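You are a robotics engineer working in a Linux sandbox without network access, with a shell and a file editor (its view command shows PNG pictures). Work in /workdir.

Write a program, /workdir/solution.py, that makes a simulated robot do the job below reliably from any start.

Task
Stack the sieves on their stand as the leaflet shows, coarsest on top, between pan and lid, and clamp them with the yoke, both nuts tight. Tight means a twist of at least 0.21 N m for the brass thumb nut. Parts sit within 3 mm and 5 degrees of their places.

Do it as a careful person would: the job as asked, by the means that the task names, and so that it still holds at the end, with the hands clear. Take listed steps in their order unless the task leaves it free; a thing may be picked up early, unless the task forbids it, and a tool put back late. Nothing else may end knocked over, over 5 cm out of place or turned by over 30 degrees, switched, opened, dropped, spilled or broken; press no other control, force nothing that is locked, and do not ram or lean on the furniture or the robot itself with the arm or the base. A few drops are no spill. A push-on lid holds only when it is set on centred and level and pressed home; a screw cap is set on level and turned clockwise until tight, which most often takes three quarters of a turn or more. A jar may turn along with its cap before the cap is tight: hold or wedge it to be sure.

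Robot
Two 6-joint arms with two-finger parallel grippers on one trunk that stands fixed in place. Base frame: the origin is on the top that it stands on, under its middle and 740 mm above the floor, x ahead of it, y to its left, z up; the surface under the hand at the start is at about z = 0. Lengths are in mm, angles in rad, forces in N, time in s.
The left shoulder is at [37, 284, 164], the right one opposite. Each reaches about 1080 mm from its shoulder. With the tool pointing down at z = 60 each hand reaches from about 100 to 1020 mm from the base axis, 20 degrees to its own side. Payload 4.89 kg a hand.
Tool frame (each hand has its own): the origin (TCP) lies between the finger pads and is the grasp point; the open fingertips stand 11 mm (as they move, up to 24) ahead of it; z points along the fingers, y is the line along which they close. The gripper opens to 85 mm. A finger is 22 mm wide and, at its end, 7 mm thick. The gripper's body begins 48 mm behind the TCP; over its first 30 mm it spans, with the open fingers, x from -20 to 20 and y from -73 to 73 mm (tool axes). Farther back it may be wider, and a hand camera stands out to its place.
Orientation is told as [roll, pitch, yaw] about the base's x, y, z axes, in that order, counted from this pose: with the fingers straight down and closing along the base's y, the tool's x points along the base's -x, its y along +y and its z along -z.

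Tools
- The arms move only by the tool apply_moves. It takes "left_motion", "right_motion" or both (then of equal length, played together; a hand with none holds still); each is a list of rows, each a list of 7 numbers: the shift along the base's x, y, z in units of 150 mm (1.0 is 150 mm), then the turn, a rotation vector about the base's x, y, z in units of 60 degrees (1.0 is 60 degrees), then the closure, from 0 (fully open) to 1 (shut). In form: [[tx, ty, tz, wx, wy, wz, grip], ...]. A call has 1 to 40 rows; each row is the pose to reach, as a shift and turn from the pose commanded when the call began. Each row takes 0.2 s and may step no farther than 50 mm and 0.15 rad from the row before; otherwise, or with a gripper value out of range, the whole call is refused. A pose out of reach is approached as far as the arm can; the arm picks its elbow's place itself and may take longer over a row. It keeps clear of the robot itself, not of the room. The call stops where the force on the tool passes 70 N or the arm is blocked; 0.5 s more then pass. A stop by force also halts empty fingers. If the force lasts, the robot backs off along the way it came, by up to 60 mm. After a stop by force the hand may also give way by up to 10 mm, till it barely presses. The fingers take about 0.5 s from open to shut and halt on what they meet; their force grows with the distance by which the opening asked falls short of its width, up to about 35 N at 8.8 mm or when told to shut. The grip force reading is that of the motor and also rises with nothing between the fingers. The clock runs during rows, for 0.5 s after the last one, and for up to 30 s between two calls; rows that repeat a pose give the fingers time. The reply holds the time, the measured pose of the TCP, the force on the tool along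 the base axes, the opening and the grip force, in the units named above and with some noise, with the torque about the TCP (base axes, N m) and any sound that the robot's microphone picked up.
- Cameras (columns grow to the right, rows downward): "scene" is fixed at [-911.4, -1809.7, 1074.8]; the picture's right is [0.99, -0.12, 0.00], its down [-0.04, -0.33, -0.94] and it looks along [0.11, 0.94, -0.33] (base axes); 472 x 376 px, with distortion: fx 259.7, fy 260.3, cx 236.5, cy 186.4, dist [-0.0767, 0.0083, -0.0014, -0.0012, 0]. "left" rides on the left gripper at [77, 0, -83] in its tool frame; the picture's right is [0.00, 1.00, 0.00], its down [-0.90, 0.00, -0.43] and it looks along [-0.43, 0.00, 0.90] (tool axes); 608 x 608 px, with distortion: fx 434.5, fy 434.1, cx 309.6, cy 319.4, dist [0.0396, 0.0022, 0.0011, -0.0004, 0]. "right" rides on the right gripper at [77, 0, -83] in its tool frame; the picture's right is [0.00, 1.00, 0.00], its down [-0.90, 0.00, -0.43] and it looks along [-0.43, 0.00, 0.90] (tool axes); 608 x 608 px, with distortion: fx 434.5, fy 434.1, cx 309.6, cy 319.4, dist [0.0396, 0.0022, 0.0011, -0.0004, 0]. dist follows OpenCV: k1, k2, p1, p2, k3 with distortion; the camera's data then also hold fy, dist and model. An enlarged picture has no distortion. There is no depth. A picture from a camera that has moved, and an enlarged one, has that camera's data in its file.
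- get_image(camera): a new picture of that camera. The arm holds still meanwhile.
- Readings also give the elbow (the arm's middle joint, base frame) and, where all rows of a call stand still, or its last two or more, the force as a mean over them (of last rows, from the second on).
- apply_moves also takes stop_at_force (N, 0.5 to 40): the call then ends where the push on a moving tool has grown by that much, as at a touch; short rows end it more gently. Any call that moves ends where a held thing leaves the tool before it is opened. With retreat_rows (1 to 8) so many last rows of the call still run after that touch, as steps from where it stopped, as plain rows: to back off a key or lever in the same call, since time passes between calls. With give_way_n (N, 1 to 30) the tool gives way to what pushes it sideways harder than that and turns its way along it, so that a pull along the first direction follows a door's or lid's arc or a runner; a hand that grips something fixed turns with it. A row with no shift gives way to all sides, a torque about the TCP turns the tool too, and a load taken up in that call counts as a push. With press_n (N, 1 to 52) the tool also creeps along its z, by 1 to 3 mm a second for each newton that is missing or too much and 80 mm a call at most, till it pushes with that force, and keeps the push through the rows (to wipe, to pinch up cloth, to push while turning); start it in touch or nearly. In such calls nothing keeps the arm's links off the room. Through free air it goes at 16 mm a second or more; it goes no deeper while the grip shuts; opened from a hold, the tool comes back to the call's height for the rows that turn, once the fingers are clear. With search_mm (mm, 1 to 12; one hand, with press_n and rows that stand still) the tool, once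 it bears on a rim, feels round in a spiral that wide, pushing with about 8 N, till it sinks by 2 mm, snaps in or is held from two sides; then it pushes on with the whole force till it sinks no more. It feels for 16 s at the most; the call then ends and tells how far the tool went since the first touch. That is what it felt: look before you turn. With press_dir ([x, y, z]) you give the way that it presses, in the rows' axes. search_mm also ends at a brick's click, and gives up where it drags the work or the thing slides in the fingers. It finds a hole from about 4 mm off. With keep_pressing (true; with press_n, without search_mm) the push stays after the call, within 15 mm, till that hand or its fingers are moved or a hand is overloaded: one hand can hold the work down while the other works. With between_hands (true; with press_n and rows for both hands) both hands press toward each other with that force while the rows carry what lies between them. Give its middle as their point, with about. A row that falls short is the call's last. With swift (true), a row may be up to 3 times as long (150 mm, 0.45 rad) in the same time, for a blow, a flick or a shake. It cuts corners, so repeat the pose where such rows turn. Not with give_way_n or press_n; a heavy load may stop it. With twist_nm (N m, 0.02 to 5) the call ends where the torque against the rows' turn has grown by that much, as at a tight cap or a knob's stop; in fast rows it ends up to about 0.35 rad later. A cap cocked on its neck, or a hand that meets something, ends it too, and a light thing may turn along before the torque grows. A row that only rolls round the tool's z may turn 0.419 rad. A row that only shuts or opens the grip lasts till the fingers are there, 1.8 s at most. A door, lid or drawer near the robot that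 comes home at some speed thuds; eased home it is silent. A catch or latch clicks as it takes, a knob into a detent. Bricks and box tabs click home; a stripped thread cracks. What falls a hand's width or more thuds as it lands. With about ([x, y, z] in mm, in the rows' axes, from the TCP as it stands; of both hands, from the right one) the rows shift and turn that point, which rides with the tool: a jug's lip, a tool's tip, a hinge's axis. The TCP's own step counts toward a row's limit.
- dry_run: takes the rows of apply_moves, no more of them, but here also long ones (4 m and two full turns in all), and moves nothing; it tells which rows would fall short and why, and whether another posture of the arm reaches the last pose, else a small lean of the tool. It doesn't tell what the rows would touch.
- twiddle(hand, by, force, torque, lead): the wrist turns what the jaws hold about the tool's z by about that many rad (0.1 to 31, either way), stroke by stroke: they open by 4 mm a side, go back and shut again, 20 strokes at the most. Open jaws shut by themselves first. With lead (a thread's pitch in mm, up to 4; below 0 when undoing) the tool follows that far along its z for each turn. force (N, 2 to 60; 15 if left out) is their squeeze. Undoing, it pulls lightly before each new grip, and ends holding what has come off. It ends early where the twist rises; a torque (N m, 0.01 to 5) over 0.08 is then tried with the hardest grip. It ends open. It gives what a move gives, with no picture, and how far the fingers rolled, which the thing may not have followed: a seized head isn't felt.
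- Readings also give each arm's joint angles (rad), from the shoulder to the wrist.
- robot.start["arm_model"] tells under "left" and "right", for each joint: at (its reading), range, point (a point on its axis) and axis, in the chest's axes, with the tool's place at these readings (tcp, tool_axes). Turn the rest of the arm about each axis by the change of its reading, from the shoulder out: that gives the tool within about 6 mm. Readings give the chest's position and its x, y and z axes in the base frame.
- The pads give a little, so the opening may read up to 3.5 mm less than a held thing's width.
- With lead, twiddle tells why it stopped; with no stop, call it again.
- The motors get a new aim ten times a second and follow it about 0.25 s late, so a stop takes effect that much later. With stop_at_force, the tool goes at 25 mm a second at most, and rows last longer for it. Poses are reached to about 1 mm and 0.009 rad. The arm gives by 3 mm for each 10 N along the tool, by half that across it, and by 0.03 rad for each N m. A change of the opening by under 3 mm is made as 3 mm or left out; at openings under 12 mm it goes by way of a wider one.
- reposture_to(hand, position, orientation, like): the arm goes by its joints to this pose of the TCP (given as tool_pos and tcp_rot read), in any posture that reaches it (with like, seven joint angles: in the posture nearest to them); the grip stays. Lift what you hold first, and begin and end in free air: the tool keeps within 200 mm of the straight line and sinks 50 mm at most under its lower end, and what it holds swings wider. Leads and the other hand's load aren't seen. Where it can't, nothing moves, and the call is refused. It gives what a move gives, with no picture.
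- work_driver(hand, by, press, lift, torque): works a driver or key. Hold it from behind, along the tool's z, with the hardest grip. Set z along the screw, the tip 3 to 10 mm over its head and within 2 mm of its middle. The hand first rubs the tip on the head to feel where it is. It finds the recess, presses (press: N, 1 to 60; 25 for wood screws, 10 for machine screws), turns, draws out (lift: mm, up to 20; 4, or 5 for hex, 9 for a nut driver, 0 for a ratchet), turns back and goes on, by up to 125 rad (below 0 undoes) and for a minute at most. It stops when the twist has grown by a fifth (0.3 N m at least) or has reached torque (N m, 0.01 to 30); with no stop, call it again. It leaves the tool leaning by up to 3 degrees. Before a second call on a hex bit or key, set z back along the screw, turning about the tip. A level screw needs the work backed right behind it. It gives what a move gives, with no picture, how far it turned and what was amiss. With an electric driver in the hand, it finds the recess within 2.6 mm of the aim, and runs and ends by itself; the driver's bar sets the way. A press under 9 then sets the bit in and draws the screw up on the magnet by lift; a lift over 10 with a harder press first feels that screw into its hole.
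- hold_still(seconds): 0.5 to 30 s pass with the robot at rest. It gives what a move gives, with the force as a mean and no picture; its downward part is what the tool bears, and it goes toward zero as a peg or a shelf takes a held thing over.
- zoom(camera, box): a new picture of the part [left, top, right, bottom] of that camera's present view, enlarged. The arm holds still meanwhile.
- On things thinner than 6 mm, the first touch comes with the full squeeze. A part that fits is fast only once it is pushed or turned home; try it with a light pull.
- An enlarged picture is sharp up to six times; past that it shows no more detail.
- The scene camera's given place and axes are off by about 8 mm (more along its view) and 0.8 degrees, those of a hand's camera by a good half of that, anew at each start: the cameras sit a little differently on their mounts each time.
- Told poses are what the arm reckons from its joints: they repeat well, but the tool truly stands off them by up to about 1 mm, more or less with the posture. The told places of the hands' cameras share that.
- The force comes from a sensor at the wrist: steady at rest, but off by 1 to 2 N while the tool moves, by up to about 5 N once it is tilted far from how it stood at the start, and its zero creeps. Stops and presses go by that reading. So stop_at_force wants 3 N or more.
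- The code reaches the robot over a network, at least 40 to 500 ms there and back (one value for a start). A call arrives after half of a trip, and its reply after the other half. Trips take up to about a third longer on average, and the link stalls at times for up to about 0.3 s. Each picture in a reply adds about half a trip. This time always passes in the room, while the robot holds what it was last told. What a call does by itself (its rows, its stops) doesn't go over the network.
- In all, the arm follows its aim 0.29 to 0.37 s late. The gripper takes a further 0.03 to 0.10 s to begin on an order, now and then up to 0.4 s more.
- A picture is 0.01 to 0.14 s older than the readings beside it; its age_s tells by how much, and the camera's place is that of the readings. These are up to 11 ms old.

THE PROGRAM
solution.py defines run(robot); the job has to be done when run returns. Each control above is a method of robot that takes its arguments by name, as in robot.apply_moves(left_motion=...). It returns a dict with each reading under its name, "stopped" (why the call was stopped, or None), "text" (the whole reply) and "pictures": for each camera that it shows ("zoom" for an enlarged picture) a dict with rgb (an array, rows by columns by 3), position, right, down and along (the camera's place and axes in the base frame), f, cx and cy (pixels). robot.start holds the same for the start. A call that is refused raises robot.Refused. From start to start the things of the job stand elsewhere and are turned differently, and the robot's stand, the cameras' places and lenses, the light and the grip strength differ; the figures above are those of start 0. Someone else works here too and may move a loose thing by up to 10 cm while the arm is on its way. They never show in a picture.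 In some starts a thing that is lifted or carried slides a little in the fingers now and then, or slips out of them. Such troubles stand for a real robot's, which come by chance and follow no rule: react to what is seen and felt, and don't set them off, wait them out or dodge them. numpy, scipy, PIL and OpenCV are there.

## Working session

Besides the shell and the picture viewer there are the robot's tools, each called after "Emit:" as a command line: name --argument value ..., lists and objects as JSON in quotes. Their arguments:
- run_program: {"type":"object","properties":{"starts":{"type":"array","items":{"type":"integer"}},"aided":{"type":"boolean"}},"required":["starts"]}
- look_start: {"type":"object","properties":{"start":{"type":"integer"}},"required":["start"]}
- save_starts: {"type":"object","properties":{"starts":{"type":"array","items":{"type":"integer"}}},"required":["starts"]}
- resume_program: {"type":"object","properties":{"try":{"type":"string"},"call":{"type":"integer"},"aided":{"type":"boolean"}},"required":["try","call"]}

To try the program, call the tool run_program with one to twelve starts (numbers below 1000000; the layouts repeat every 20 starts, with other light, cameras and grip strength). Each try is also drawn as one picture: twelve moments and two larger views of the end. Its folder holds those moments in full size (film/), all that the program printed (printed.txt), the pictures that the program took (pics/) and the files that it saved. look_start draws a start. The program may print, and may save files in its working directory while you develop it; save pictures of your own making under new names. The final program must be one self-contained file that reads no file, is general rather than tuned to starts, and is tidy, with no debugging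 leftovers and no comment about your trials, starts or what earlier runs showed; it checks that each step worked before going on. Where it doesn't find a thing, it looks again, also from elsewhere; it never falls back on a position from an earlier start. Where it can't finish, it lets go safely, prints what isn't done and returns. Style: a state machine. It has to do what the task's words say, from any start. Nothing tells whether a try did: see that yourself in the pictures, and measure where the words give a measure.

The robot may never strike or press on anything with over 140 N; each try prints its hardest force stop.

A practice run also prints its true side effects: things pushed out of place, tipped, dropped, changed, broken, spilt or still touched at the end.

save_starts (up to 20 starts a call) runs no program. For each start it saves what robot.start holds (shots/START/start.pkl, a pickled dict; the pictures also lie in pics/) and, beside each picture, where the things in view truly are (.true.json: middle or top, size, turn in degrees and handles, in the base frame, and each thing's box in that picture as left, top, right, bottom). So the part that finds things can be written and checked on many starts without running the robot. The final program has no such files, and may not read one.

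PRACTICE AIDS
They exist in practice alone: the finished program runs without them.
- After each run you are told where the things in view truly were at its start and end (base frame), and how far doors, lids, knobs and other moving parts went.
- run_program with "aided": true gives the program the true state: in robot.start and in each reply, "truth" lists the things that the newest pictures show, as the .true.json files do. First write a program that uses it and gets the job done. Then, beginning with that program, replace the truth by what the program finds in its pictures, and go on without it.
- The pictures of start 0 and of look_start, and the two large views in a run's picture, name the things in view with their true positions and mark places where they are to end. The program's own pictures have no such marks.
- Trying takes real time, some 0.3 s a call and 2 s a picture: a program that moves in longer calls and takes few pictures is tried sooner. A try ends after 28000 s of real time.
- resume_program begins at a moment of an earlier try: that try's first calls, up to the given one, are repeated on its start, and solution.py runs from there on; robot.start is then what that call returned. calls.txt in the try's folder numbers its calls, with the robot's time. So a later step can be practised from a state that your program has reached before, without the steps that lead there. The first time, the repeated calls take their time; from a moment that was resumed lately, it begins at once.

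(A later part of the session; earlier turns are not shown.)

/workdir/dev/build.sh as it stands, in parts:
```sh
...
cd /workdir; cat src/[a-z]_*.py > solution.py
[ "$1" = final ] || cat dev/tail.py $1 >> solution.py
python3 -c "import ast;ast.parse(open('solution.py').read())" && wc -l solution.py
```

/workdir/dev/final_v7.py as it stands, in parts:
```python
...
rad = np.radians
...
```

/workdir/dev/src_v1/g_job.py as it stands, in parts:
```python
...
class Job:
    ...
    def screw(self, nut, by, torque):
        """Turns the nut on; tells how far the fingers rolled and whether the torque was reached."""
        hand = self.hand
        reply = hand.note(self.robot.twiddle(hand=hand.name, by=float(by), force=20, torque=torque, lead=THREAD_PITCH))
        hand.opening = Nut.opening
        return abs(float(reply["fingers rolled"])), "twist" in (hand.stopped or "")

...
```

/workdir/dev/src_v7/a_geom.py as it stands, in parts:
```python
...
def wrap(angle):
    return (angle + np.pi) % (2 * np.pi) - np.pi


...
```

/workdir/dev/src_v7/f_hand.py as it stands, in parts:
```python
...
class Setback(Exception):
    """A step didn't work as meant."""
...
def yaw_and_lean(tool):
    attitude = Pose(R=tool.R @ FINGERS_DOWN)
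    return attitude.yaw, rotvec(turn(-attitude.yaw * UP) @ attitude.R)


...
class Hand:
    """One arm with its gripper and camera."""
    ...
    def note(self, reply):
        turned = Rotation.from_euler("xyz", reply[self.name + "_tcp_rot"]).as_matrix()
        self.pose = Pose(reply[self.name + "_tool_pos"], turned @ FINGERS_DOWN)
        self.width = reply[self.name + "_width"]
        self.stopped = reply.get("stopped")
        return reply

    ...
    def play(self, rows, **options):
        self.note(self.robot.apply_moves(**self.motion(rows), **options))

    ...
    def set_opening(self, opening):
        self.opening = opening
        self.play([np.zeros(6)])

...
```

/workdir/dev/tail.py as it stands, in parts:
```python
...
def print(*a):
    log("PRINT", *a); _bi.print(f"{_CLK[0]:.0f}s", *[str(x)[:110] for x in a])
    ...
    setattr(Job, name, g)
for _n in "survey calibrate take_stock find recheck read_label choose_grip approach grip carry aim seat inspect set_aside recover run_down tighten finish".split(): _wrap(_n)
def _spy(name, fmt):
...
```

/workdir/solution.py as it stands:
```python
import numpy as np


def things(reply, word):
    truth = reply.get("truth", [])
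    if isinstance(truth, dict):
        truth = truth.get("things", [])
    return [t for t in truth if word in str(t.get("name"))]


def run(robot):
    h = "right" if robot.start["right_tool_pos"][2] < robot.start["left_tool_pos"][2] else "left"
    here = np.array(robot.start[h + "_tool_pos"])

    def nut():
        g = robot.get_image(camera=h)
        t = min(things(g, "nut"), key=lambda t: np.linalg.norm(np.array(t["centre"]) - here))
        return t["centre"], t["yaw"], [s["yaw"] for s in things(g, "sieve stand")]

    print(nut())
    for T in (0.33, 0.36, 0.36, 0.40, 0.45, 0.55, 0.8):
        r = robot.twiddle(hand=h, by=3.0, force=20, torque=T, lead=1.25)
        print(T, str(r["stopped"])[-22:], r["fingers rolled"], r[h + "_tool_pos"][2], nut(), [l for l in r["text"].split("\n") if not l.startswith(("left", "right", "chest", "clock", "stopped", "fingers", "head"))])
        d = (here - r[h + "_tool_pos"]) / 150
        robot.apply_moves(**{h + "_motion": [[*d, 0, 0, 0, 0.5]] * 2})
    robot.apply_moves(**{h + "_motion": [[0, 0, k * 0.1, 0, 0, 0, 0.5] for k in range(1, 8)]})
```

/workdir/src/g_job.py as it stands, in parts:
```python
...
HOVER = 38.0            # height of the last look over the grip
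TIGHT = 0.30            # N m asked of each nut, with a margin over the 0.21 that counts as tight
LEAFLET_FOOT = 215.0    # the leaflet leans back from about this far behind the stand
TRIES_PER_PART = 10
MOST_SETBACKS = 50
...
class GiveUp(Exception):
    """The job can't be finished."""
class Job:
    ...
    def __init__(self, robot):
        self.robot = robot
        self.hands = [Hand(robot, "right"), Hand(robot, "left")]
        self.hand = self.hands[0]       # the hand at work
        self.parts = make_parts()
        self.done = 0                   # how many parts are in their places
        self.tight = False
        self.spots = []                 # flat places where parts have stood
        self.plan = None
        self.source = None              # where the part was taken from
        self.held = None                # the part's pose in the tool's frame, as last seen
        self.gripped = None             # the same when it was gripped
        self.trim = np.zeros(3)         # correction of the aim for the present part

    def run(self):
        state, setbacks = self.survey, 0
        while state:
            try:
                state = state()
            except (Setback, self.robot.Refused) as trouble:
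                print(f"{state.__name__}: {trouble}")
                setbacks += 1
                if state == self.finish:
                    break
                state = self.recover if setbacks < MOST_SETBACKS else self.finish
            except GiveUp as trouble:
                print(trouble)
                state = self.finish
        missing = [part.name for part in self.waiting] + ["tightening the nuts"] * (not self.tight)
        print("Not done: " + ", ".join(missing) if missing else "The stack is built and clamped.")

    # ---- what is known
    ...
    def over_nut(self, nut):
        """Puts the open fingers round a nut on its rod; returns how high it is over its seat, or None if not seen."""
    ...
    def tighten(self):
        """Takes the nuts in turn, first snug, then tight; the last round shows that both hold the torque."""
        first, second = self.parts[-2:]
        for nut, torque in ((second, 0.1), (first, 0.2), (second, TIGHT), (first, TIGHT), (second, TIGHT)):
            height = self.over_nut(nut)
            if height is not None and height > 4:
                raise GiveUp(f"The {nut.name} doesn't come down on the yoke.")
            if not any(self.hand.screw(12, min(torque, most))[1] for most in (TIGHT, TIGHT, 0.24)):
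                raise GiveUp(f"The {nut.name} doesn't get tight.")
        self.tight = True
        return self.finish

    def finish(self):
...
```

Emit:
resume_program --try "030_start203" --call 430 --aided true

```text
start 203: the program ran to its end; ended at 1056 s after 23 calls; force stops 0; side effects: none; picture: runs/046_start203/film.png
truly, at the start (base frame, mm): sieve stand middle [318.0, -55.0, 112.0], turned -89.0 degrees; receiver pan middle [327.0, -247.0, 22.0], turned -90.0 degrees; blue sieve middle [437.0, 303.0, 22.0], turned -120.0 degrees; green sieve middle [461.0, -247.0, 22.0], turned -103.0 degrees; yellow sieve middle [297.0, 167.0, 22.0], turned -86.0 degrees; red sieve middle [437.0, 167.0, 22.0], turned -69.0 degrees; black sieve middle [297.0, 303.0, 22.0], turned -52.0 degrees; sieve lid middle [461.0, -383.0, 23.0], turned -90.0 degrees; clamp yoke middle [234.0, -315.0, 17.0], turned -90.0 degrees; sieve clamp tray middle [365.0, -315.0, 6.0], turned -90.0 degrees; sieve stack leaflet middle [664.0, 26.0, 133.0], turned -89.0 degrees; sieve tray middle [365.0, 235.0, 5.0], turned -90.0 degrees
truly, at the end (base frame, mm): sieve stand middle [318.0, -55.0, 112.0], turned -89.0 degrees; receiver pan middle [318.0, -56.0, 40.0], turned -51.0 degrees; blue sieve middle [318.0, -55.0, 67.0], turned -89.0 degrees; green sieve middle [318.0, -55.0, 94.0], turned -89.0 degrees; yellow sieve middle [318.0, -55.0, 121.0], turned -90.0 degrees; red sieve middle [318.0, -55.0, 148.0], turned -88.0 degrees; black sieve middle [317.0, -55.0, 175.0], turned -89.0 degrees; sieve lid middle [317.0, -54.0, 203.0], turned -29.0 degrees; clamp yoke middle [318.0, -55.0, 202.0], turned -89.0 degrees; brass thumb nut middle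 [319.0, -127.0, 216.0], turned 20.0 degrees; brass thumb nut middle [316.0, 17.0, 215.0], turned -80.0 degrees; sieve tray middle [365.0, 235.0, 5.0], turned -90.0 degrees; sieve stack leaflet middle [664.0, 26.0, 133.0], turned -89.0 degrees
truly, parts that move: card tray right front ear turns from 90 (shut) to 0 (open) degrees: 0 at the start, 0 to 0 on the way, 0 at the end; card tray right outer wall turns from 90 (shut) to 0 (open) degrees: 0 at the start, 0 to 0 on the way, 0 at the end; card tray right back ear turns from 90 (shut) to 0 (open) degrees: 0 at the start, 0 to 0 on the way, 0 at the end; card tray right inner wall turns from 90 (shut) to 0 (open) degrees: 0 at the start, 0 to 0 on the way, 0 at the end
([316.0, 16.0, 215.0], -20.0, [-89.0])
0.33 o the torque asked for 0.0 236.9 ([316.0, 16.0, 215.0], -24.0, [-89.0]) ['strokes: 2']
0.36 o the torque asked for 0.0 236.9 ([316.0, 16.0, 215.0], -28.0, [-89.0]) ['strokes: 2']
0.36 o the torque asked for 0.0 237.0 ([316.0, 16.0, 215.0], -33.0, [-89.0]) ['strokes: 2']
0.4 o the torque asked for 0.0 236.9 ([316.0, 17.0, 215.0], -38.0, [-89.0]) ['strokes: 2']
0.45 o the torque asked for 0.0 236.8 ([316.0, 17.0, 215.0], -44.0, [-89.0]) ['strokes: 2']
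0.55 o the torque asked for 0.0 236.8 ([316.0, 17.0, 215.0], -53.0, [-89.0]) ['strokes: 2']
0.8 None 3.002 236.1 ([316.0, 17.0, 215.0], -80.0, [-89.0]) ['strokes: 3']
```

Emit:
resume_program --try "030_start201" --call 413 --aided true

```text
start 201: the program ran to its end; ended at 1182 s after 23 calls; force stops 0; side effects: none; picture: runs/047_start201/film.png
truly, at the start (base frame, mm): sieve stand middle [318.0, -55.0, 112.0], turned -87.0 degrees; receiver pan middle [320.0, -259.0, 22.0], turned -86.0 degrees; blue sieve middle [437.0, 303.0, 22.0], turned -120.0 degrees; green sieve middle [454.0, -251.0, 22.0], turned -99.0 degrees; yellow sieve middle [297.0, 167.0, 22.0], turned -86.0 degrees; red sieve middle [437.0, 167.0, 22.0], turned -69.0 degrees; black sieve middle [297.0, 303.0, 22.0], turned -52.0 degrees; sieve lid middle [462.0, -387.0, 23.0], turned -86.0 degrees; clamp yoke middle [232.0, -333.0, 17.0], turned -86.0 degrees; sieve stack leaflet middle [656.0, -62.0, 133.0], turned -92.0 degrees; sieve tray middle [365.0, 235.0, 5.0], turned -90.0 degrees; sieve clamp tray middle [362.0, -325.0, 6.0], turned -86.0 degrees
truly, at the end (base frame, mm): sieve stand middle [318.0, -55.0, 112.0], turned -87.0 degrees; receiver pan middle [318.0, -55.0, 40.0], turned -36.0 degrees; blue sieve middle [318.0, -55.0, 67.0], turned -86.0 degrees; green sieve middle [318.0, -54.0, 94.0], turned -86.0 degrees; yellow sieve middle [318.0, -55.0, 121.0], turned -87.0 degrees; red sieve middle [318.0, -55.0, 148.0], turned -87.0 degrees; black sieve middle [318.0, -55.0, 175.0], turned -86.0 degrees; sieve lid middle [318.0, -55.0, 203.0], turned -35.0 degrees; clamp yoke middle [318.0, -54.0, 202.0], turned -87.0 degrees;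 brass thumb nut middle [322.0, -127.0, 216.0], turned 105.0 degrees; brass thumb nut middle [314.0, 17.0, 216.0], turned 15.0 degrees; sieve tray middle [365.0, 235.0, 5.0], turned -90.0 degrees; sieve stack leaflet middle [656.0, -62.0, 133.0], turned -92.0 degrees
truly, parts that move: second window handle turns from 0 (shut) to 90 (open) degrees: 0 at the start, 0 to 0 on the way, 0 at the end; card tray right inner wall turns from 90 (shut) to 0 (open) degrees: 0 at the start, 0 to 0 on the way, 0 at the end
([314.0, 17.0, 216.0], 4.0, [-87.0])
0.33 None 3.002 236.5 ([314.0, 17.0, 216.0], 3.0, [-87.0]) ['strokes: 4']
0.36 None 3.002 237.1 ([314.0, 17.0, 216.0], 2.0, [-87.0]) ['strokes: 3']
0.36 o the torque asked for 0.471 237.2 ([314.0, 17.0, 216.0], 2.0, [-87.0]) ['strokes: 2']
0.4 o the torque asked for 2.182 237.0 ([314.0, 17.0, 216.0], 1.0, [-87.0]) ['strokes: 5']
0.45 None 3.002 237.0 ([314.0, 17.0, 216.0], 0.0, [-87.0]) ['strokes: 3']
0.55 None 3.002 236.7 ([314.0, 17.0, 216.0], 0.0, [-87.0]) ['strokes: 2']
0.8 None 3.002 236.3 ([314.0, 17.0, 216.0], 15.0, [-87.0]) ['strokes: 4']
```

```bash
cd /workdir && cp dev/final_v7.py solution.py && sed -n 1,186p src/f_hand.py
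```

```text
# ---------------------------------------------------------------- a hand

SAFE_HEIGHT = 295.0     # with the TCP this high, the hand and its load pass over the rods
WIDE_OPEN = 85.0
WRIST_RANGE = rad(163)
UPPER_ARM, FOREARM, ARM_OFFSET, WRIST_LINK, WRIST_TO_TCP, ARM_RADIUS = 425.0, 392.0, 134.0, 100.0, 242.0, 62.0
BODY_BOXES = np.array([((-20, -75, -78), (20, 75, -48)),            # gripper body
                       ((40, -24, -142), (102, 24, -58)),           # camera
                       ((-62, -35, -142), (0, 35, -70)),            # block opposite the camera
                       ((-48, -48, -300), (48, 48, -78))], float)   # wrist


class Setback(Exception):
    """A step didn't work as meant."""


def upright(p, yaw):
    """The tool's pose at p with the fingers straight down."""
    return Pose(p, turn(yaw * UP) @ FINGERS_DOWN)


def yaw_and_lean(tool):
    attitude = Pose(R=tool.R @ FINGERS_DOWN)
    return attitude.yaw, rotvec(turn(-attitude.yaw * UP) @ attitude.R)


def raised(pose, height):
    return Pose([pose.p[0], pose.p[1], max(pose.p[2], height)], pose.R)


def clearance(tool, width, points):
    """The least gap between the hand and these points."""
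    local = tool.inverse()(points[apart(points, tool.p) < 260])[:, None]
    boxes = np.vstack([finger_boxes(width), BODY_BOXES])
    gaps = np.maximum(np.maximum(boxes[:, 0] - local, local - boxes[:, 1]), 0)
    return np.sqrt(np.min((gaps ** 2).sum(-1), initial=1e4))


class Hand:
    """One arm with its gripper and camera."""

    def __init__(self, robot, name):
        self.robot, self.name = robot, name
        self.base = np.add(robot.start["arm_model"][name]["point"][0], robot.start["chest position"])
        self.side = np.sign(self.base[1])
        self.opening = WIDE_OPEN
        self.mount = np.zeros(6)    # how the camera sits off its told place
        self.calibrated = False
        self.squint = np.zeros(3)   # how far the camera sees a held dish beside where the pads centre it
        self.stand = None           # the stand's pose as this arm reckons it
        self.pose = self.width = self.stopped = None
        self.note(robot.start)
        first = self.view(robot.start["pictures"][name])
        self.eye = self.pose.inverse() @ first.told
        self.lens, self.picture_size = first.lens, len(first.image)

    def note(self, reply):
        turned = Rotation.from_euler("xyz", reply[self.name + "_tcp_rot"]).as_matrix()
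        self.pose = Pose(reply[self.name + "_tool_pos"], turned @ FINGERS_DOWN)
        self.width = reply[self.name + "_width"]
        self.stopped = reply.get("stopped")
        return reply

    # ---- moving

    def bearing(self, tool):
        """The direction from the arm's base to the wrist, and their distance."""
        x, y, _ = tool([0, 0, -WRIST_TO_TCP]) - self.base
        return np.arctan2(y, x), np.hypot(x, y)

    def links(self, tool):
        """Points along the arm's middle line, ten to a link, from its base to the wrist, with the elbow up."""
        bearing, distance = self.bearing(tool)
        ahead = heading(bearing + self.side * np.arcsin(min(ARM_OFFSET / distance, 1)))
        inward = self.side * ARM_OFFSET * np.cross(ahead, UP)
        back = np.cross(np.cross(UP, ahead), tool.R[:, 2])
        wrist = tool([0, 0, -WRIST_TO_TCP])
        knuckle = wrist + WRIST_LINK * back / np.linalg.norm(back)
        way = knuckle - inward - self.base
        span = np.linalg.norm(way)
        bend = np.arccos(np.clip((UPPER_ARM ** 2 + span ** 2 - FOREARM ** 2) / (2 * UPPER_ARM * span), -1, 1))
        elbow = self.base + turn(bend * np.cross(ahead, UP)) @ way * UPPER_ARM / span
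        joints = self.base, self.base + inward, elbow + inward, elbow, knuckle - inward, knuckle, wrist
        return np.vstack([np.linspace(a, b, 10) for a, b in zip(joints, joints[1:])])

    def wrist_turn(self, tool):
        return wrap(yaw_and_lean(tool)[0] - self.bearing(tool)[0])

    def rows(self, goals, step, turn_step):
        """Rows of apply_moves, less the grip, that lead through these poses without winding the wrist past its ends."""
        def unfold(tool):
            return np.r_[tool.p, self.bearing(tool)[0] + self.wrist_turn(tool), yaw_and_lean(tool)[1]]

        rows, here, last = [], unfold(self.pose), np.zeros(3)
        for there in map(unfold, goals):
            way = there - here
            angle = abs(way[3]) + np.linalg.norm(way[4:])
            count = int(max(np.linalg.norm(way[:3]) / step, angle / turn_step)) + 1
            for at in here + way * np.arange(1, count + 1)[:, None] / count:
                vector = rotvec(turn(at[3] * UP) @ turn(at[4:]) @ FINGERS_DOWN @ self.pose.R.T)
                long_way = vector * (1 - 2 * np.pi / max(np.linalg.norm(vector), 1e-6))
                last = min((vector, long_way), key=lambda v: np.linalg.norm(v - last))
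                rows.append(np.r_[(at[:3] - self.pose.p) / 150, last / rad(60)])
            here = there
        return rows

    def motion(self, rows):
        return {self.name + "_motion": [[*map(float, row), 1 - self.opening / WIDE_OPEN] for row in rows]}

    def can_reach(self, *goals):
        return "every row is in reach" in self.robot.dry_run(**self.motion(self.rows(goals, 400, 1.2)))["text"]

    def play(self, rows, **options):
        self.note(self.robot.apply_moves(**self.motion(rows), **options))

    def move(self, goal, step=40):
        """Goes to goal through free air."""
        for _ in range(3):
            rows = self.rows([goal], step, 0.14)
            self.play(rows[:40])
            if self.stopped:
                raise Setback(f"the move was {self.stopped}")
            if len(rows) <= 40:
                break
        if np.linalg.norm(self.pose.p - goal.p) > 8:
            raise Setback(f"the {self.name} hand fell short")

    def rise(self, step=40):
        if self.pose.p[2] < SAFE_HEIGHT - 10:
            self.move(raised(self.pose, SAFE_HEIGHT), step)

    def travel(self, goal, step=40):
        """Goes up, across and down to goal."""
        self.rise(step)
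        self.move(raised(goal, SAFE_HEIGHT), step)
        if goal.p[2] < SAFE_HEIGHT:
            self.move(goal, step)

    def settle(self, goal, tolerance):
        """Moves to goal, and corrects till it is there to within tolerance sideways."""
        for _ in range(6):
            self.move(goal, 20)
            if max(apart(self.pose.p, goal.p), 45 * angle_between(self.pose, goal)) < tolerance:
                break

    def lower(self, to, force, step=3.0):
        """Goes straight down to this height, or till it touches; tells whether it did."""
        depth = self.pose.p[2] - to
        count = int(np.clip(depth / step + 1, 1, 40))
        self.play([[0, 0, -depth * i / count / 150, 0, 0, 0] for i in range(1, count + 1)], stop_at_force=force)
        return bool(self.stopped)

    def feel_in(self):
        """Presses down and feels round till what the hand holds slips onto its rod."""
        self.play([np.zeros(6)], press_n=8, press_dir=[0, 0, -1], search_mm=4)

    def ease_in(self):
        """Presses down lightly and goes round a small circle twice, so that what the hand holds drops into its ring."""
        circle = [[*(1.2 / 150 * heading(angle)), 0, 0, 0] for angle in np.linspace(0, 4 * np.pi, 17)]
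        self.play(circle + [np.zeros(6)] * 3, press_n=4, press_dir=[0, 0, -1])

    def set_opening(self, opening):
        self.opening = opening
        self.play([np.zeros(6)])

    def screw(self, by, torque):
        """Turns the nut between the fingers on; tells how far they rolled and whether the torque was reached."""
        reply = self.note(self.robot.twiddle(hand=self.name, by=float(by), force=20, torque=torque, lead=THREAD_PITCH))
        return abs(float(reply["fingers rolled"])), "rose to the torque" in (self.stopped or "")

    def park(self):
        goal = upright([self.base[0] + 340, self.base[1] + 60 * self.side, 380], 0)
        if np.linalg.norm(self.pose.p - goal.p) > 20:
            self.travel(goal)

    # ---- looking

    def camera(self, tool):
        return tool @ self.eye.nudged(self.mount)

    def view(self, picture):
        return View(picture, self.pose, self.width, self.mount)

    def look(self):
```

```bash
cd /workdir && sed -n 1,109p src/a_geom.py; python3 - <<'EOF'
import pickle,glob
s=pickle.load(open(sorted(glob.glob('/workdir/shots/*/start.pkl'))[0],'rb'))
print([ (j['range'], j['at']) for j in s['arm_model']['right']['joints']] if 'joints' in s['arm_model']['right'] else s['arm_model']['right'])
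EOF
```

```text
"""Stacks the pan, the sieves and the lid on the sieve stand and clamps them with the yoke and its two nuts.

Lengths are in mm and angles in rad. A part's own frame has its origin in the middle of its underside, z up;
x points at a sieve's label, along the yoke, and out of the stand's front.
"""
from dataclasses import dataclass
from itertools import islice, product
from operator import itemgetter

import cv2
import numpy as np
from scipy.ndimage import gaussian_filter1d
from scipy.optimize import least_squares
from scipy.spatial.distance import cdist
from scipy.spatial.transform import Rotation

rad = np.radians
UP = np.array([0.0, 0.0, 1.0])


# ---------------------------------------------------------------- geometry

def turn(vector):
    return cv2.Rodrigues(np.asarray(vector, float))[0]


def rotvec(matrix):
    return Rotation.from_matrix(matrix).as_rotvec()


def wrap(angle):
    return (angle + np.pi) % (2 * np.pi) - np.pi


def heading(angle):
    return np.array([np.cos(angle), np.sin(angle), 0.0])


def apart(a, b):
    """The distance between points as seen from above."""
    return np.linalg.norm((a - b)[..., :2], axis=-1)


def ring_points(radius, z, count=24):
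    return np.array([radius * heading(a) + z * UP for a in np.linspace(0, 2 * np.pi, count, endpoint=False)])


class Pose:
    """A place p and axes R (as columns)."""

    def __init__(self, p=(0, 0, 0), R=None):
        self.p = np.array(p, float)
        self.R = np.eye(3) if R is None else R

    @staticmethod
    def level(p, yaw=0.0):
        return Pose(p, turn(yaw * UP))

    def __matmul__(self, other):
        return Pose(self(other.p), self.R @ other.R)

    def __call__(self, points):
        return np.asarray(points) @ self.R.T + self.p

    def inverse(self):
        return Pose(-self.p @ self.R, self.R.T)

    def shifted(self, by):
        return Pose(self.p + by, self.R)

    def nudged(self, step):
        """Shifted by step[:3] and turned about its origin by step[3:], both along its own axes."""
        return self @ Pose(step[:3], turn(step[3:]))

    @property
    def yaw(self):
        return np.arctan2(self.R[1, 0] - self.R[0, 1], self.R[0, 0] + self.R[1, 1])

    @property
    def tilt(self):
        return np.arccos(np.clip(self.R[2, 2], -1, 1))


def angle_between(a, b):
    """How far one pose is turned from the other."""
    return np.arccos(np.clip((np.trace(a.R.T @ b.R) - 1) / 2, -1, 1))


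FINGERS_DOWN = np.diag([-1.0, 1.0, -1.0])


def fingertip(width):
    """How far the fingertips stand ahead of the TCP at this opening."""
    return 11 + 57.15 * (np.sqrt(1 - (width / 114.3 - 0.1028) ** 2) - 0.767)


def finger_boxes(width):
    """Boxes (low corner, high corner; tool frame) round both fingers and their links."""
    tip, half = fingertip(width), width / 2
    one = [((-11, half, tip - 10), (11, half + 8, tip)),
           ((-11, half, tip - 40), (11, half + 16, tip - 10)),
           ((-20, half, tip - 72), (20, half + 24, tip - 38)),
           ((-20, half, -78), (20, min(half + 62, 75), tip - 52))]
    other = [((lo[0], -hi[1], lo[2]), (hi[0], -lo[1], hi[2])) for lo, hi in one]
    return np.array(one + other, float)


def corners(box):
    return np.array([[x, y, z] for x in box[:, 0] for y in box[:, 1] for z in box[:, 2]])
{'at': [0.07854, 0.23702, 0.0, 1.52943, 1.76488, 1.5694, 0.07837], 'range': [[-2.96706, 2.96706], [-1.65806, 1.95477], [0.0, 0.0], [0.03491, 2.86234], [-1.15192, 4.76475], [-2.96706, 2.96706], [-3.05433, 3.05433]], 'point': [[60.0, -420.0, 0.0], [49.2, -282.4, 0.0], [49.2, -282.4, 0.0], [158.9, -405.2, 413.2], [542.2, -375.0, 337.0], [532.3, -248.4, 337.0], [631.8, -240.4, 236.8]], 'axis': [[0.0, 0.0, 1.0], [-0.0785, 0.9969, 0.0], [0.0, 0.0, 0.0], [-0.0785, 0.9969, 0.0], [0.0785, -0.9969, 0.0], [-0.9969, -0.0785, 0.0015], [-0.0016, 0.0013, -1.0]], 'slides': [False, False, False, False, False, False, False], 'tcp': [631.6, -240.2, 94.8], 'tool_axes': [[-1.0, -0.0001, 0.0016], [-0.0001, 1.0, 0.0013], [-0.0016, 0.0013, -1.0]]}
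```

```bash
cd /workdir && python3 - <<'EOF'
def sub(path, old, new):
    s = open(path).read()
    assert s.count(old) == 1, (path, old, s.count(old))
    open(path, "w").write(s.replace(old, new))

f = "src/f_hand.py"
sub(f, "self.pose = self.width = self.stopped = None", "self.pose = self.width = self.twist = self.stopped = None")
sub(f, '''        self.stopped = reply.get("stopped")
''', '''        self.twist = reply[self.name + "_torque"][2]
        self.stopped = reply.get("stopped")
''')
sub(f, '''    def park(self):
''', '''    def wring(self, torque):
        """Grips the nut and turns it on in small steps till the wrist reads this torque; returns the most it read.

        The fingers open without turning back, so the nut keeps what was read.
        """
        opening, most = self.opening, 0.0
        self.note(self.robot.hold_still(seconds=0.5))
        zero = self.twist
        self.set_opening(0)
        for _ in range(30):
            self.play([[0, 0, 0, 0, 0, -angle / rad(60)] for angle in (0.025, 0.05)])
            most = max(most, self.twist - zero)
            if most >= torque or self.stopped:
                break
        self.set_opening(opening)
        return most

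    def park(self):
''')

g = "src/g_job.py"
sub(g, '''TIGHT = 0.30            # N m asked of each nut, with a margin over the 0.21 that counts as tight
''', '''TIGHT = 0.30            # N m asked of each nut, with a margin over the 0.21 that counts as tight
TIGHT_ENOUGH = 0.24     # N m that will do where the fingers slip first
''')
sub(g, '''        self.tight = False
''', '''        self.twists = []                # what the nuts were measured to hold, once both are tight
''')
sub(g, '''["tightening the nuts"] * (not self.tight)
        print("Not done: " + ", ".join(missing) if missing else "The stack is built and clamped.")
''', '''["tightening the nuts"] * (not self.twists)
        if missing:
            print("Not done: " + ", ".join(missing))
        else:
            print("The stack is built and clamped; the nuts hold {:.2f} and {:.2f} N m.".format(*self.twists))
''')
sub(g, '''        """Takes the nuts in turn, first snug, then tight; the last round shows that both hold the torque."""
        first, second = self.parts[-2:]
        for nut, torque in ((second, 0.1), (first, 0.2), (second, TIGHT), (first, TIGHT), (second, TIGHT)):
''', '''        """Takes the nuts in turn, first snug, then tight."""
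        first, second = self.parts[-2:]
        for nut, torque in ((second, 0.1), (first, 0.2), (second, TIGHT), (first, TIGHT)):
''')
sub(g, '''for most in (TIGHT, TIGHT, 0.24)):
                raise GiveUp(f"The {nut.name} doesn't get tight.")
        self.tight = True
        return self.finish
''', '''for most in (TIGHT, TIGHT, 0.2)):
                raise GiveUp(f"The {nut.name} doesn't get tight.")
        return self.measure_twists

    def measure_twists(self):
        """Gives each nut its last turn and reads at the wrist what it holds; too little means tightening anew."""
        twists = []
        for nut in self.parts[-2:]:
            self.over_nut(nut)
            twists.append(self.hand.wring(TIGHT))
            if twists[-1] < TIGHT_ENOUGH:
                nut.tries += 1
                trouble = GiveUp if nut.tries > TRIES_PER_PART else Setback
                raise trouble(f"the {nut.name} holds only {twists[-1]:.2f} N m")
        self.twists = twists
        return self.finish
''')
sub("dev/tail.py", "run_down tighten finish", "run_down tighten measure_twists finish")
EOF
grep -n "self.tight\b" src/*.py dev/tail.py; sh dev/build.sh final; python3 -m pyflakes solution.py 2>/dev/null | head; awk 'length>120' solution.py | head; diff dev/final_v7.py solution.py
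```

```text
1702 solution.py
854c854
<         self.pose = self.width = self.stopped = None
---
>         self.pose = self.width = self.twist = self.stopped = None
863a864
>         self.twist = reply[self.name + "_torque"][2]
973a975,991
>     def wring(self, torque):
>         """Grips the nut and turns it on in small steps till the wrist reads this torque; returns the most it read.
> 
>         The fingers open without turning back, so the nut keeps what was read.
>         """
>         opening, most = self.opening, 0.0
>         self.note(self.robot.hold_still(seconds=0.5))
>         zero = self.twist
>         self.set_opening(0)
>         for _ in range(30):
>             self.play([[0, 0, 0, 0, 0, -angle / rad(60)] for angle in (0.025, 0.05)])
>             most = max(most, self.twist - zero)
>             if most >= torque or self.stopped:
>                 break
>         self.set_opening(opening)
>         return most
> 
1111a1130
> TIGHT_ENOUGH = 0.24     # N m that will do where the fingers slip first
1131c1150
<         self.tight = False
---
>         self.twists = []                # what the nuts were measured to hold, once both are tight
1153,1154c1172,1176
<         missing = [part.name for part in self.waiting] + ["tightening the nuts"] * (not self.tight)
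<         print("Not done: " + ", ".join(missing) if missing else "The stack is built and clamped.")
---
>         missing = [part.name for part in self.waiting] + ["tightening the nuts"] * (not self.twists)
>         if missing:
>             print("Not done: " + ", ".join(missing))
>         else:
>             print("The stack is built and clamped; the nuts hold {:.2f} and {:.2f} N m.".format(*self.twists))
1648c1670
<         """Takes the nuts in turn, first snug, then tight; the last round shows that both hold the torque."""
---
>         """Takes the nuts in turn, first snug, then tight."""
1650c1672
<         for nut, torque in ((second, 0.1), (first, 0.2), (second, TIGHT), (first, TIGHT), (second, TIGHT)):
---
>         for nut, torque in ((second, 0.1), (first, 0.2), (second, TIGHT), (first, TIGHT)):
1654c1676
<             if not any(self.hand.screw(12, min(torque, most))[1] for most in (TIGHT, TIGHT, 0.24)):
---
>             if not any(self.hand.screw(12, min(torque, most))[1] for most in (TIGHT, TIGHT, 0.2)):
1656c1678,1690
<         self.tight = True
---
>         return self.measure_twists
> 
>     def measure_twists(self):
>         """Gives each nut its last turn and reads at the wrist what it holds; too little means tightening anew."""
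>         twists = []
>         for nut in self.parts[-2:]:
>             self.over_nut(nut)
>             twists.append(self.hand.wring(TIGHT))
>             if twists[-1] < TIGHT_ENOUGH:
>                 nut.tries += 1
>                 trouble = GiveUp if nut.tries > TRIES_PER_PART else Setback
>                 raise trouble(f"the {nut.name} holds only {twists[-1]:.2f} N m")
>         self.twists = twists
```

```bash
cd /workdir && python3 - <<'EOF'
p="src/g_job.py"; s=open(p).read()
old='''                trouble = GiveUp if nut.tries > TRIES_PER_PART else Setback
                raise trouble(f"the {nut.name} holds only {twists[-1]:.2f} N m")
'''
new='''                if nut.tries > TRIES_PER_PART:
                    raise GiveUp(f"The {nut.name} doesn't stay tight.")
                raise Setback(f"the {nut.name} holds only {twists[-1]:.2f} N m")
'''
assert old in s; open(p,"w").write(s.replace(old,new))
EOF
sh dev/build.sh final && cp solution.py dev/final_v8.py && cat >> solution.py <<'EOF'


def run(robot):
    h = "right" if robot.start["right_tool_pos"][2] < robot.start["left_tool_pos"][2] else "left"
    hand = Hand.__new__(Hand)
    hand.robot, hand.name, hand.opening = robot, h, 43.0
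    hand.note(robot.start)

    def things(word):
        truth = robot.get_image(camera=h).get("truth", [])
        return [t for t in (truth.get("things", []) if isinstance(truth, dict) else truth) if word in t["name"]]

    def nut():
        return min(things("nut"), key=lambda t: np.linalg.norm(np.array(t["centre"]) - hand.pose.p))

    def roll(angle):
        n = int(abs(angle) / 0.1) + 1
        hand.play([[0, 0, 0, 0, 0, angle * k / n / rad(60)] for k in range(1, n + 1)])

    home = hand.pose.yaw
    for undo in (0, 0.3, 0.6, 0.9):
        a = nut()["yaw"]
        if undo:
            hand.set_opening(0); roll(undo); hand.set_opening(43.0)
        b, y = nut()["yaw"], hand.pose.yaw
        t = hand.wring(TIGHT)
        print(f"undo {undo}: nut {a} -> {b} -> {nut()['yaw']}, hand turned {wrap(y - hand.pose.yaw):.2f}, read {t:.2f}, width {hand.width}")
        roll(wrap(home - hand.pose.yaw))
    hand.play([[0, 0, k * 0.1, 0, 0, 0] for k in range(1, 8)])
EOF
python3 -c "import ast;ast.parse(open('solution.py').read())" && echo ok
```

```text
1703 solution.py
ok
```

Emit:
resume_program --try "030_start201" --call 413 --aided true

```text
start 201: the program ran to its end; ended at 1043 s after 48 calls; force stops 0; side effects: none; picture: runs/048_start201/film.png
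truly, at the start (base frame, mm): sieve stand middle [318.0, -55.0, 112.0], turned -87.0 degrees; receiver pan middle [320.0, -259.0, 22.0], turned -86.0 degrees; blue sieve middle [437.0, 303.0, 22.0], turned -120.0 degrees; green sieve middle [454.0, -251.0, 22.0], turned -99.0 degrees; yellow sieve middle [297.0, 167.0, 22.0], turned -86.0 degrees; red sieve middle [437.0, 167.0, 22.0], turned -69.0 degrees; black sieve middle [297.0, 303.0, 22.0], turned -52.0 degrees; sieve lid middle [462.0, -387.0, 23.0], turned -86.0 degrees; clamp yoke middle [232.0, -333.0, 17.0], turned -86.0 degrees; sieve stack leaflet middle [656.0, -62.0, 133.0], turned -92.0 degrees; sieve tray middle [365.0, 235.0, 5.0], turned -90.0 degrees; sieve clamp tray middle [362.0, -325.0, 6.0], turned -86.0 degrees
truly, at the end (base frame, mm): sieve stand middle [318.0, -55.0, 112.0], turned -87.0 degrees; receiver pan middle [318.0, -55.0, 40.0], turned -36.0 degrees; blue sieve middle [318.0, -55.0, 67.0], turned -87.0 degrees; green sieve middle [318.0, -55.0, 94.0], turned -86.0 degrees; yellow sieve middle [318.0, -55.0, 121.0], turned -87.0 degrees; red sieve middle [318.0, -55.0, 148.0], turned -87.0 degrees; black sieve middle [319.0, -55.0, 175.0], turned -86.0 degrees; sieve lid middle [318.0, -55.0, 203.0], turned -35.0 degrees; clamp yoke middle [318.0, -55.0, 202.0], turned -87.0 degrees; brass thumb nut middle [322.0, -127.0, 216.0], turned 104.0 degrees; brass thumb nut middle [314.0, 17.0, 216.0], turned 54.0 degrees; sieve tray middle [365.0, 235.0, 5.0], turned -90.0 degrees; sieve stack leaflet middle [656.0, -62.0, 133.0], turned -92.0 degrees
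undo 0: nut 4.0 -> 4.0 -> 4.0, hand turned 0.33, read 0.36, width 43.2
undo 0.3: nut 4.0 -> 4.0 -> 4.0, hand turned -0.59, read 0.32, width 43.7
undo 0.6: nut 4.0 -> 14.0 -> 14.0, hand turned 0.10, read 0.33, width 43.2
undo 0.9: nut 14.0 -> 65.0 -> 54.0, hand turned -0.38, read 0.30, width 43.2
```

Emit:
resume_program --try "030_start203" --call 430 --aided true

```text
start 203: the program ran to its end; ended at 1039 s after 64 calls; force stops 0; side effects: none; picture: runs/049_start203/film.png
truly, at the start (base frame, mm): sieve stand middle [318.0, -55.0, 112.0], turned -89.0 degrees; receiver pan middle [327.0, -247.0, 22.0], turned -90.0 degrees; blue sieve middle [437.0, 303.0, 22.0], turned -120.0 degrees; green sieve middle [461.0, -247.0, 22.0], turned -103.0 degrees; yellow sieve middle [297.0, 167.0, 22.0], turned -86.0 degrees; red sieve middle [437.0, 167.0, 22.0], turned -69.0 degrees; black sieve middle [297.0, 303.0, 22.0], turned -52.0 degrees; sieve lid middle [461.0, -383.0, 23.0], turned -90.0 degrees; clamp yoke middle [234.0, -315.0, 17.0], turned -90.0 degrees; sieve clamp tray middle [365.0, -315.0, 6.0], turned -90.0 degrees; sieve stack leaflet middle [664.0, 26.0, 133.0], turned -89.0 degrees; sieve tray middle [365.0, 235.0, 5.0], turned -90.0 degrees
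truly, at the end (base frame, mm): sieve stand middle [318.0, -55.0, 112.0], turned -89.0 degrees; receiver pan middle [318.0, -56.0, 40.0], turned -51.0 degrees; blue sieve middle [318.0, -55.0, 67.0], turned -89.0 degrees; green sieve middle [318.0, -55.0, 94.0], turned -89.0 degrees; yellow sieve middle [318.0, -55.0, 121.0], turned -90.0 degrees; red sieve middle [318.0, -55.0, 148.0], turned -88.0 degrees; black sieve middle [317.0, -55.0, 175.0], turned -89.0 degrees; sieve lid middle [317.0, -55.0, 203.0], turned -29.0 degrees; clamp yoke middle [318.0, -56.0, 202.0], turned -89.0 degrees; brass thumb nut middle [319.0, -127.0, 216.0], turned 20.0 degrees; brass thumb nut middle [316.0, 17.0, 216.0], turned 31.0 degrees; sieve tray middle [365.0, 235.0, 5.0], turned -90.0 degrees; sieve stack leaflet middle [664.0, 26.0, 133.0], turned -89.0 degrees
undo 0: nut -20.0 -> -20.0 -> -21.0, hand turned 0.69, read 0.47, width 42.8
undo 0.3: nut -21.0 -> -4.0 -> -4.0, hand turned -2.70, read 0.32, width 42.8
undo 0.6: nut -4.0 -> 30.0 -> 27.0, hand turned -2.01, read 0.32, width 42.8
undo 0.9: nut 27.0 -> 79.0 -> 31.0, hand turned 0.12, read 0.34, width 42.8
```

```bash
cd /workdir && cp dev/final_v8.py solution.py && cat >> solution.py <<'EOF'


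def run(robot):
    h = "right" if robot.start["right_tool_pos"][2] < robot.start["left_tool_pos"][2] else "left"
    hand = Hand.__new__(Hand)
    hand.robot, hand.name, hand.opening = robot, h, 43.0
    hand.note(robot.start)
    out = []

    def nut():
        truth = robot.get_image(camera=h).get("truth", [])
        ts = [t for t in (truth.get("things", []) if isinstance(truth, dict) else truth) if "nut" in t["name"]]
        return min(ts, key=lambda t: np.linalg.norm(np.array(t["centre"]) - hand.pose.p))["yaw"]

    hand.note(robot.hold_still(seconds=0.5))
    zero = hand.twist
    hand.set_opening(0)
    for sign, count, step in ((1, 22, 0.1), (-1, 50, 0.05)):
        for _ in range(count):
            hand.play([[0, 0, 0, 0, 0, sign * a * step / rad(60)] for a in (0.5, 1)])
            t = hand.twist - zero
            hand.note(robot.hold_still(seconds=0.5))
            out.append((sign, np.degrees(yaw_and_lean(hand.pose)[0]), nut(), t, hand.twist - zero))
    hand.set_opening(43.0)
    hand.play([[0, 0, k * 0.1, 0, 0, 0] for k in range(1, 8)])
    np.savetxt("curve.txt", out, fmt="%.2f")
EOF
python3 -c "import ast;ast.parse(open('solution.py').read())" && echo ok
```

```text
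ok
```

Emit:
resume_program --try "030_start203" --call 430 --aided true

```text
start 203: the program ran to its end; ended at 1164 s after 220 calls; force stops 0; side effects: none; picture: runs/050_start203/film.png
truly, at the start (base frame, mm): sieve stand middle [318.0, -55.0, 112.0], turned -89.0 degrees; receiver pan middle [327.0, -247.0, 22.0], turned -90.0 degrees; blue sieve middle [437.0, 303.0, 22.0], turned -120.0 degrees; green sieve middle [461.0, -247.0, 22.0], turned -103.0 degrees; yellow sieve middle [297.0, 167.0, 22.0], turned -86.0 degrees; red sieve middle [437.0, 167.0, 22.0], turned -69.0 degrees; black sieve middle [297.0, 303.0, 22.0], turned -52.0 degrees; sieve lid middle [461.0, -383.0, 23.0], turned -90.0 degrees; clamp yoke middle [234.0, -315.0, 17.0], turned -90.0 degrees; sieve clamp tray middle [365.0, -315.0, 6.0], turned -90.0 degrees; sieve stack leaflet middle [664.0, 26.0, 133.0], turned -89.0 degrees; sieve tray middle [365.0, 235.0, 5.0], turned -90.0 degrees
truly, at the end (base frame, mm): sieve stand middle [318.0, -56.0, 112.0], turned -89.0 degrees; receiver pan middle [318.0, -56.0, 40.0], turned -52.0 degrees; blue sieve middle [318.0, -55.0, 67.0], turned -89.0 degrees; green sieve middle [318.0, -55.0, 94.0], turned -89.0 degrees; yellow sieve middle [318.0, -55.0, 121.0], turned -90.0 degrees; red sieve middle [318.0, -55.0, 148.0], turned -88.0 degrees; black sieve middle [317.0, -55.0, 175.0], turned -89.0 degrees; sieve lid middle [317.0, -55.0, 203.0], turned -29.0 degrees; clamp yoke middle [318.0, -55.0, 202.0], turned -89.0 degrees; brass thumb nut middle [319.0, -127.0, 216.0], turned 20.0 degrees; brass thumb nut middle [317.0, 16.0, 215.0], turned -33.0 degrees; sieve tray middle [365.0, 235.0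, 5.0], turned -90.0 degrees; sieve stack leaflet middle [664.0, 26.0, 133.0], turned -89.0 degrees
```

```bash
cd /workdir && cp dev/final_v8.py solution.py && python3 - <<'EOF'
import numpy as np
c=np.loadtxt('runs/050_start203/curve.txt')
for s in (1,-1):
    print(s, " | ".join(f"{r[1]:.0f}/{r[2]:.0f} {r[3]:.2f} {r[4]:.2f}" for r in c[c[:,0]==s]))
EOF
```

```text
1 58/-15 -0.26 0.01 | 63/-10 -0.30 -0.15 | 69/-4 -0.30 -0.19 | 75/1 -0.21 -0.07 | 81/7 -0.24 -0.15 | 86/13 -0.33 -0.11 | 92/18 -0.17 -0.05 | 98/24 -0.26 -0.14 | 103/30 -0.24 -0.06 | 109/36 -0.19 -0.07 | 115/41 -0.20 -0.11 | 121/47 -0.21 -0.07 | 127/53 -0.21 -0.07 | 132/59 -0.18 -0.07 | 138/64 -0.18 -0.08 | 144/70 -0.15 -0.04 | 149/76 -0.13 -0.06 | 155/82 -0.14 -0.07 | 161/88 -0.12 -0.09 | 167/93 -0.10 -0.05 | 173/99 -0.11 -0.04 | 178/105 -0.10 -0.05
-1 176/103 0.12 0.05 | 173/100 0.11 0.04 | 170/97 0.14 0.03 | 167/95 0.14 0.06 | 164/92 0.12 0.04 | 161/89 0.16 0.05 | 158/86 0.15 0.08 | 156/83 0.19 0.08 | 153/81 0.18 0.10 | 150/78 0.16 0.10 | 147/75 0.18 0.07 | 144/72 0.19 0.07 | 141/69 0.22 0.07 | 138/67 0.24 0.09 | 135/64 0.22 0.06 | 133/61 0.22 0.15 | 130/59 0.20 0.07 | 127/56 0.16 0.13 | 124/53 0.28 0.12 | 121/50 0.26 0.05 | 119/47 0.23 0.11 | 116/45 0.23 0.11 | 112/42 0.31 0.17 | 110/39 0.25 0.11 | 107/36 0.33 0.16 | 104/33 0.22 0.10 | 101/31 0.30 0.25 | 98/28 0.32 0.22 | 96/25 0.38 0.09 | 93/22 0.39 0.08 | 90/20 0.39 0.13 | 87/17 0.34 0.27 | 84/14 0.28 0.11 | 82/12 0.40 0.13 | 78/9 0.11 0.13 | 76/6 0.39 0.31 | 73/3 0.34 0.14 | 70/0 0.28 0.12 | 67/-2 0.47 0.13 | 64/-5 0.42 0.33 | 61/-8 0.29 0.34 | 59/-10 0.35 0.25 | 56/-13 0.34 0.09 | 53/-16 0.23 0.30 | 50/-19 0.48 0.27 | 47/-22 0.52 0.38 | 44/-24 0.41 0.21 | 41/-27 0.46 0.36 | 39/-30 0.40 0.23 | 36/-33 0.53 0.35
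```

```bash
cd /workdir && python3 - <<'EOF'
def sub(path, old, new):
    s = open(path).read()
    assert s.count(old) == 1, (path, old, s.count(old))
    open(path, "w").write(s.replace(old, new))
g = "src/g_job.py"
sub(g, '''TIGHT = 0.30            # N m asked of each nut, with a margin over the 0.21 that counts as tight
TIGHT_ENOUGH = 0.24     # N m that will do where the fingers slip first
''', '''TIGHT = 0.36            # N m sought in each nut's last turn, with a margin over the 0.21 that counts as tight
TIGHT_ENOUGH = 0.27     # N m that will do where the fingers slip first
''')
sub(g, "((second, 0.1), (first, 0.2), (second, TIGHT), (first, TIGHT))", "((second, 0.1), (first, 0.2), (second, 0.3), (first, 0.3))")
sub(g, "self.hand.screw(12, min(torque, most))[1] for most in (TIGHT, TIGHT, 0.2))", "self.hand.screw(12, asked)[1] for asked in (torque, torque, min(torque, 0.2)))")
EOF
sh dev/build.sh final && cp solution.py dev/final_v8.py && rm -rf dev/src_v8 && cp -r src dev/src_v8 && awk 'length>120' solution.py; tail -n 45 solution.py; md5sum solution.py
```

```text
1703 solution.py
            rolled, snug = hand.screw(min(left, 16), 0.08)
            left = 0 if snug else left - max(rolled, 1)
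        nut.pose.p[2] = nut.seat.p[2]
        height = self.over_nut(nut)
        if height is not None and height > 3:
            nut.pose.p[2] += height
            raise Setback(f"the {nut.name} is still {height:.1f} mm up its rod")
        self.done += 1
        return self.next_part

    def tighten(self):
        """Takes the nuts in turn, first snug, then tight."""
        first, second = self.parts[-2:]
        for nut, torque in ((second, 0.1), (first, 0.2), (second, 0.3), (first, 0.3)):
            height = self.over_nut(nut)
            if height is not None and height > 4:
                raise GiveUp(f"The {nut.name} doesn't come down on the yoke.")
            if not any(self.hand.screw(12, asked)[1] for asked in (torque, torque, min(torque, 0.2))):
                raise GiveUp(f"The {nut.name} doesn't get tight.")
        return self.measure_twists

    def measure_twists(self):
        """Gives each nut its last turn and reads at the wrist what it holds; too little means tightening anew."""
        twists = []
        for nut in self.parts[-2:]:
            self.over_nut(nut)
            twists.append(self.hand.wring(TIGHT))
            if twists[-1] < TIGHT_ENOUGH:
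                nut.tries += 1
                if nut.tries > TRIES_PER_PART:
                    raise GiveUp(f"The {nut.name} doesn't stay tight.")
                raise Setback(f"the {nut.name} holds only {twists[-1]:.2f} N m")
        self.twists = twists
        return self.finish

    def finish(self):
        """Lets go of everything and takes the hands away."""
        self.empty_hand()
        for hand in self.hands:
            hand.park()
        return None


def run(robot):
    Job(robot).run()
cab29057ea54ea418d53752e1174c6b1  solution.py
```

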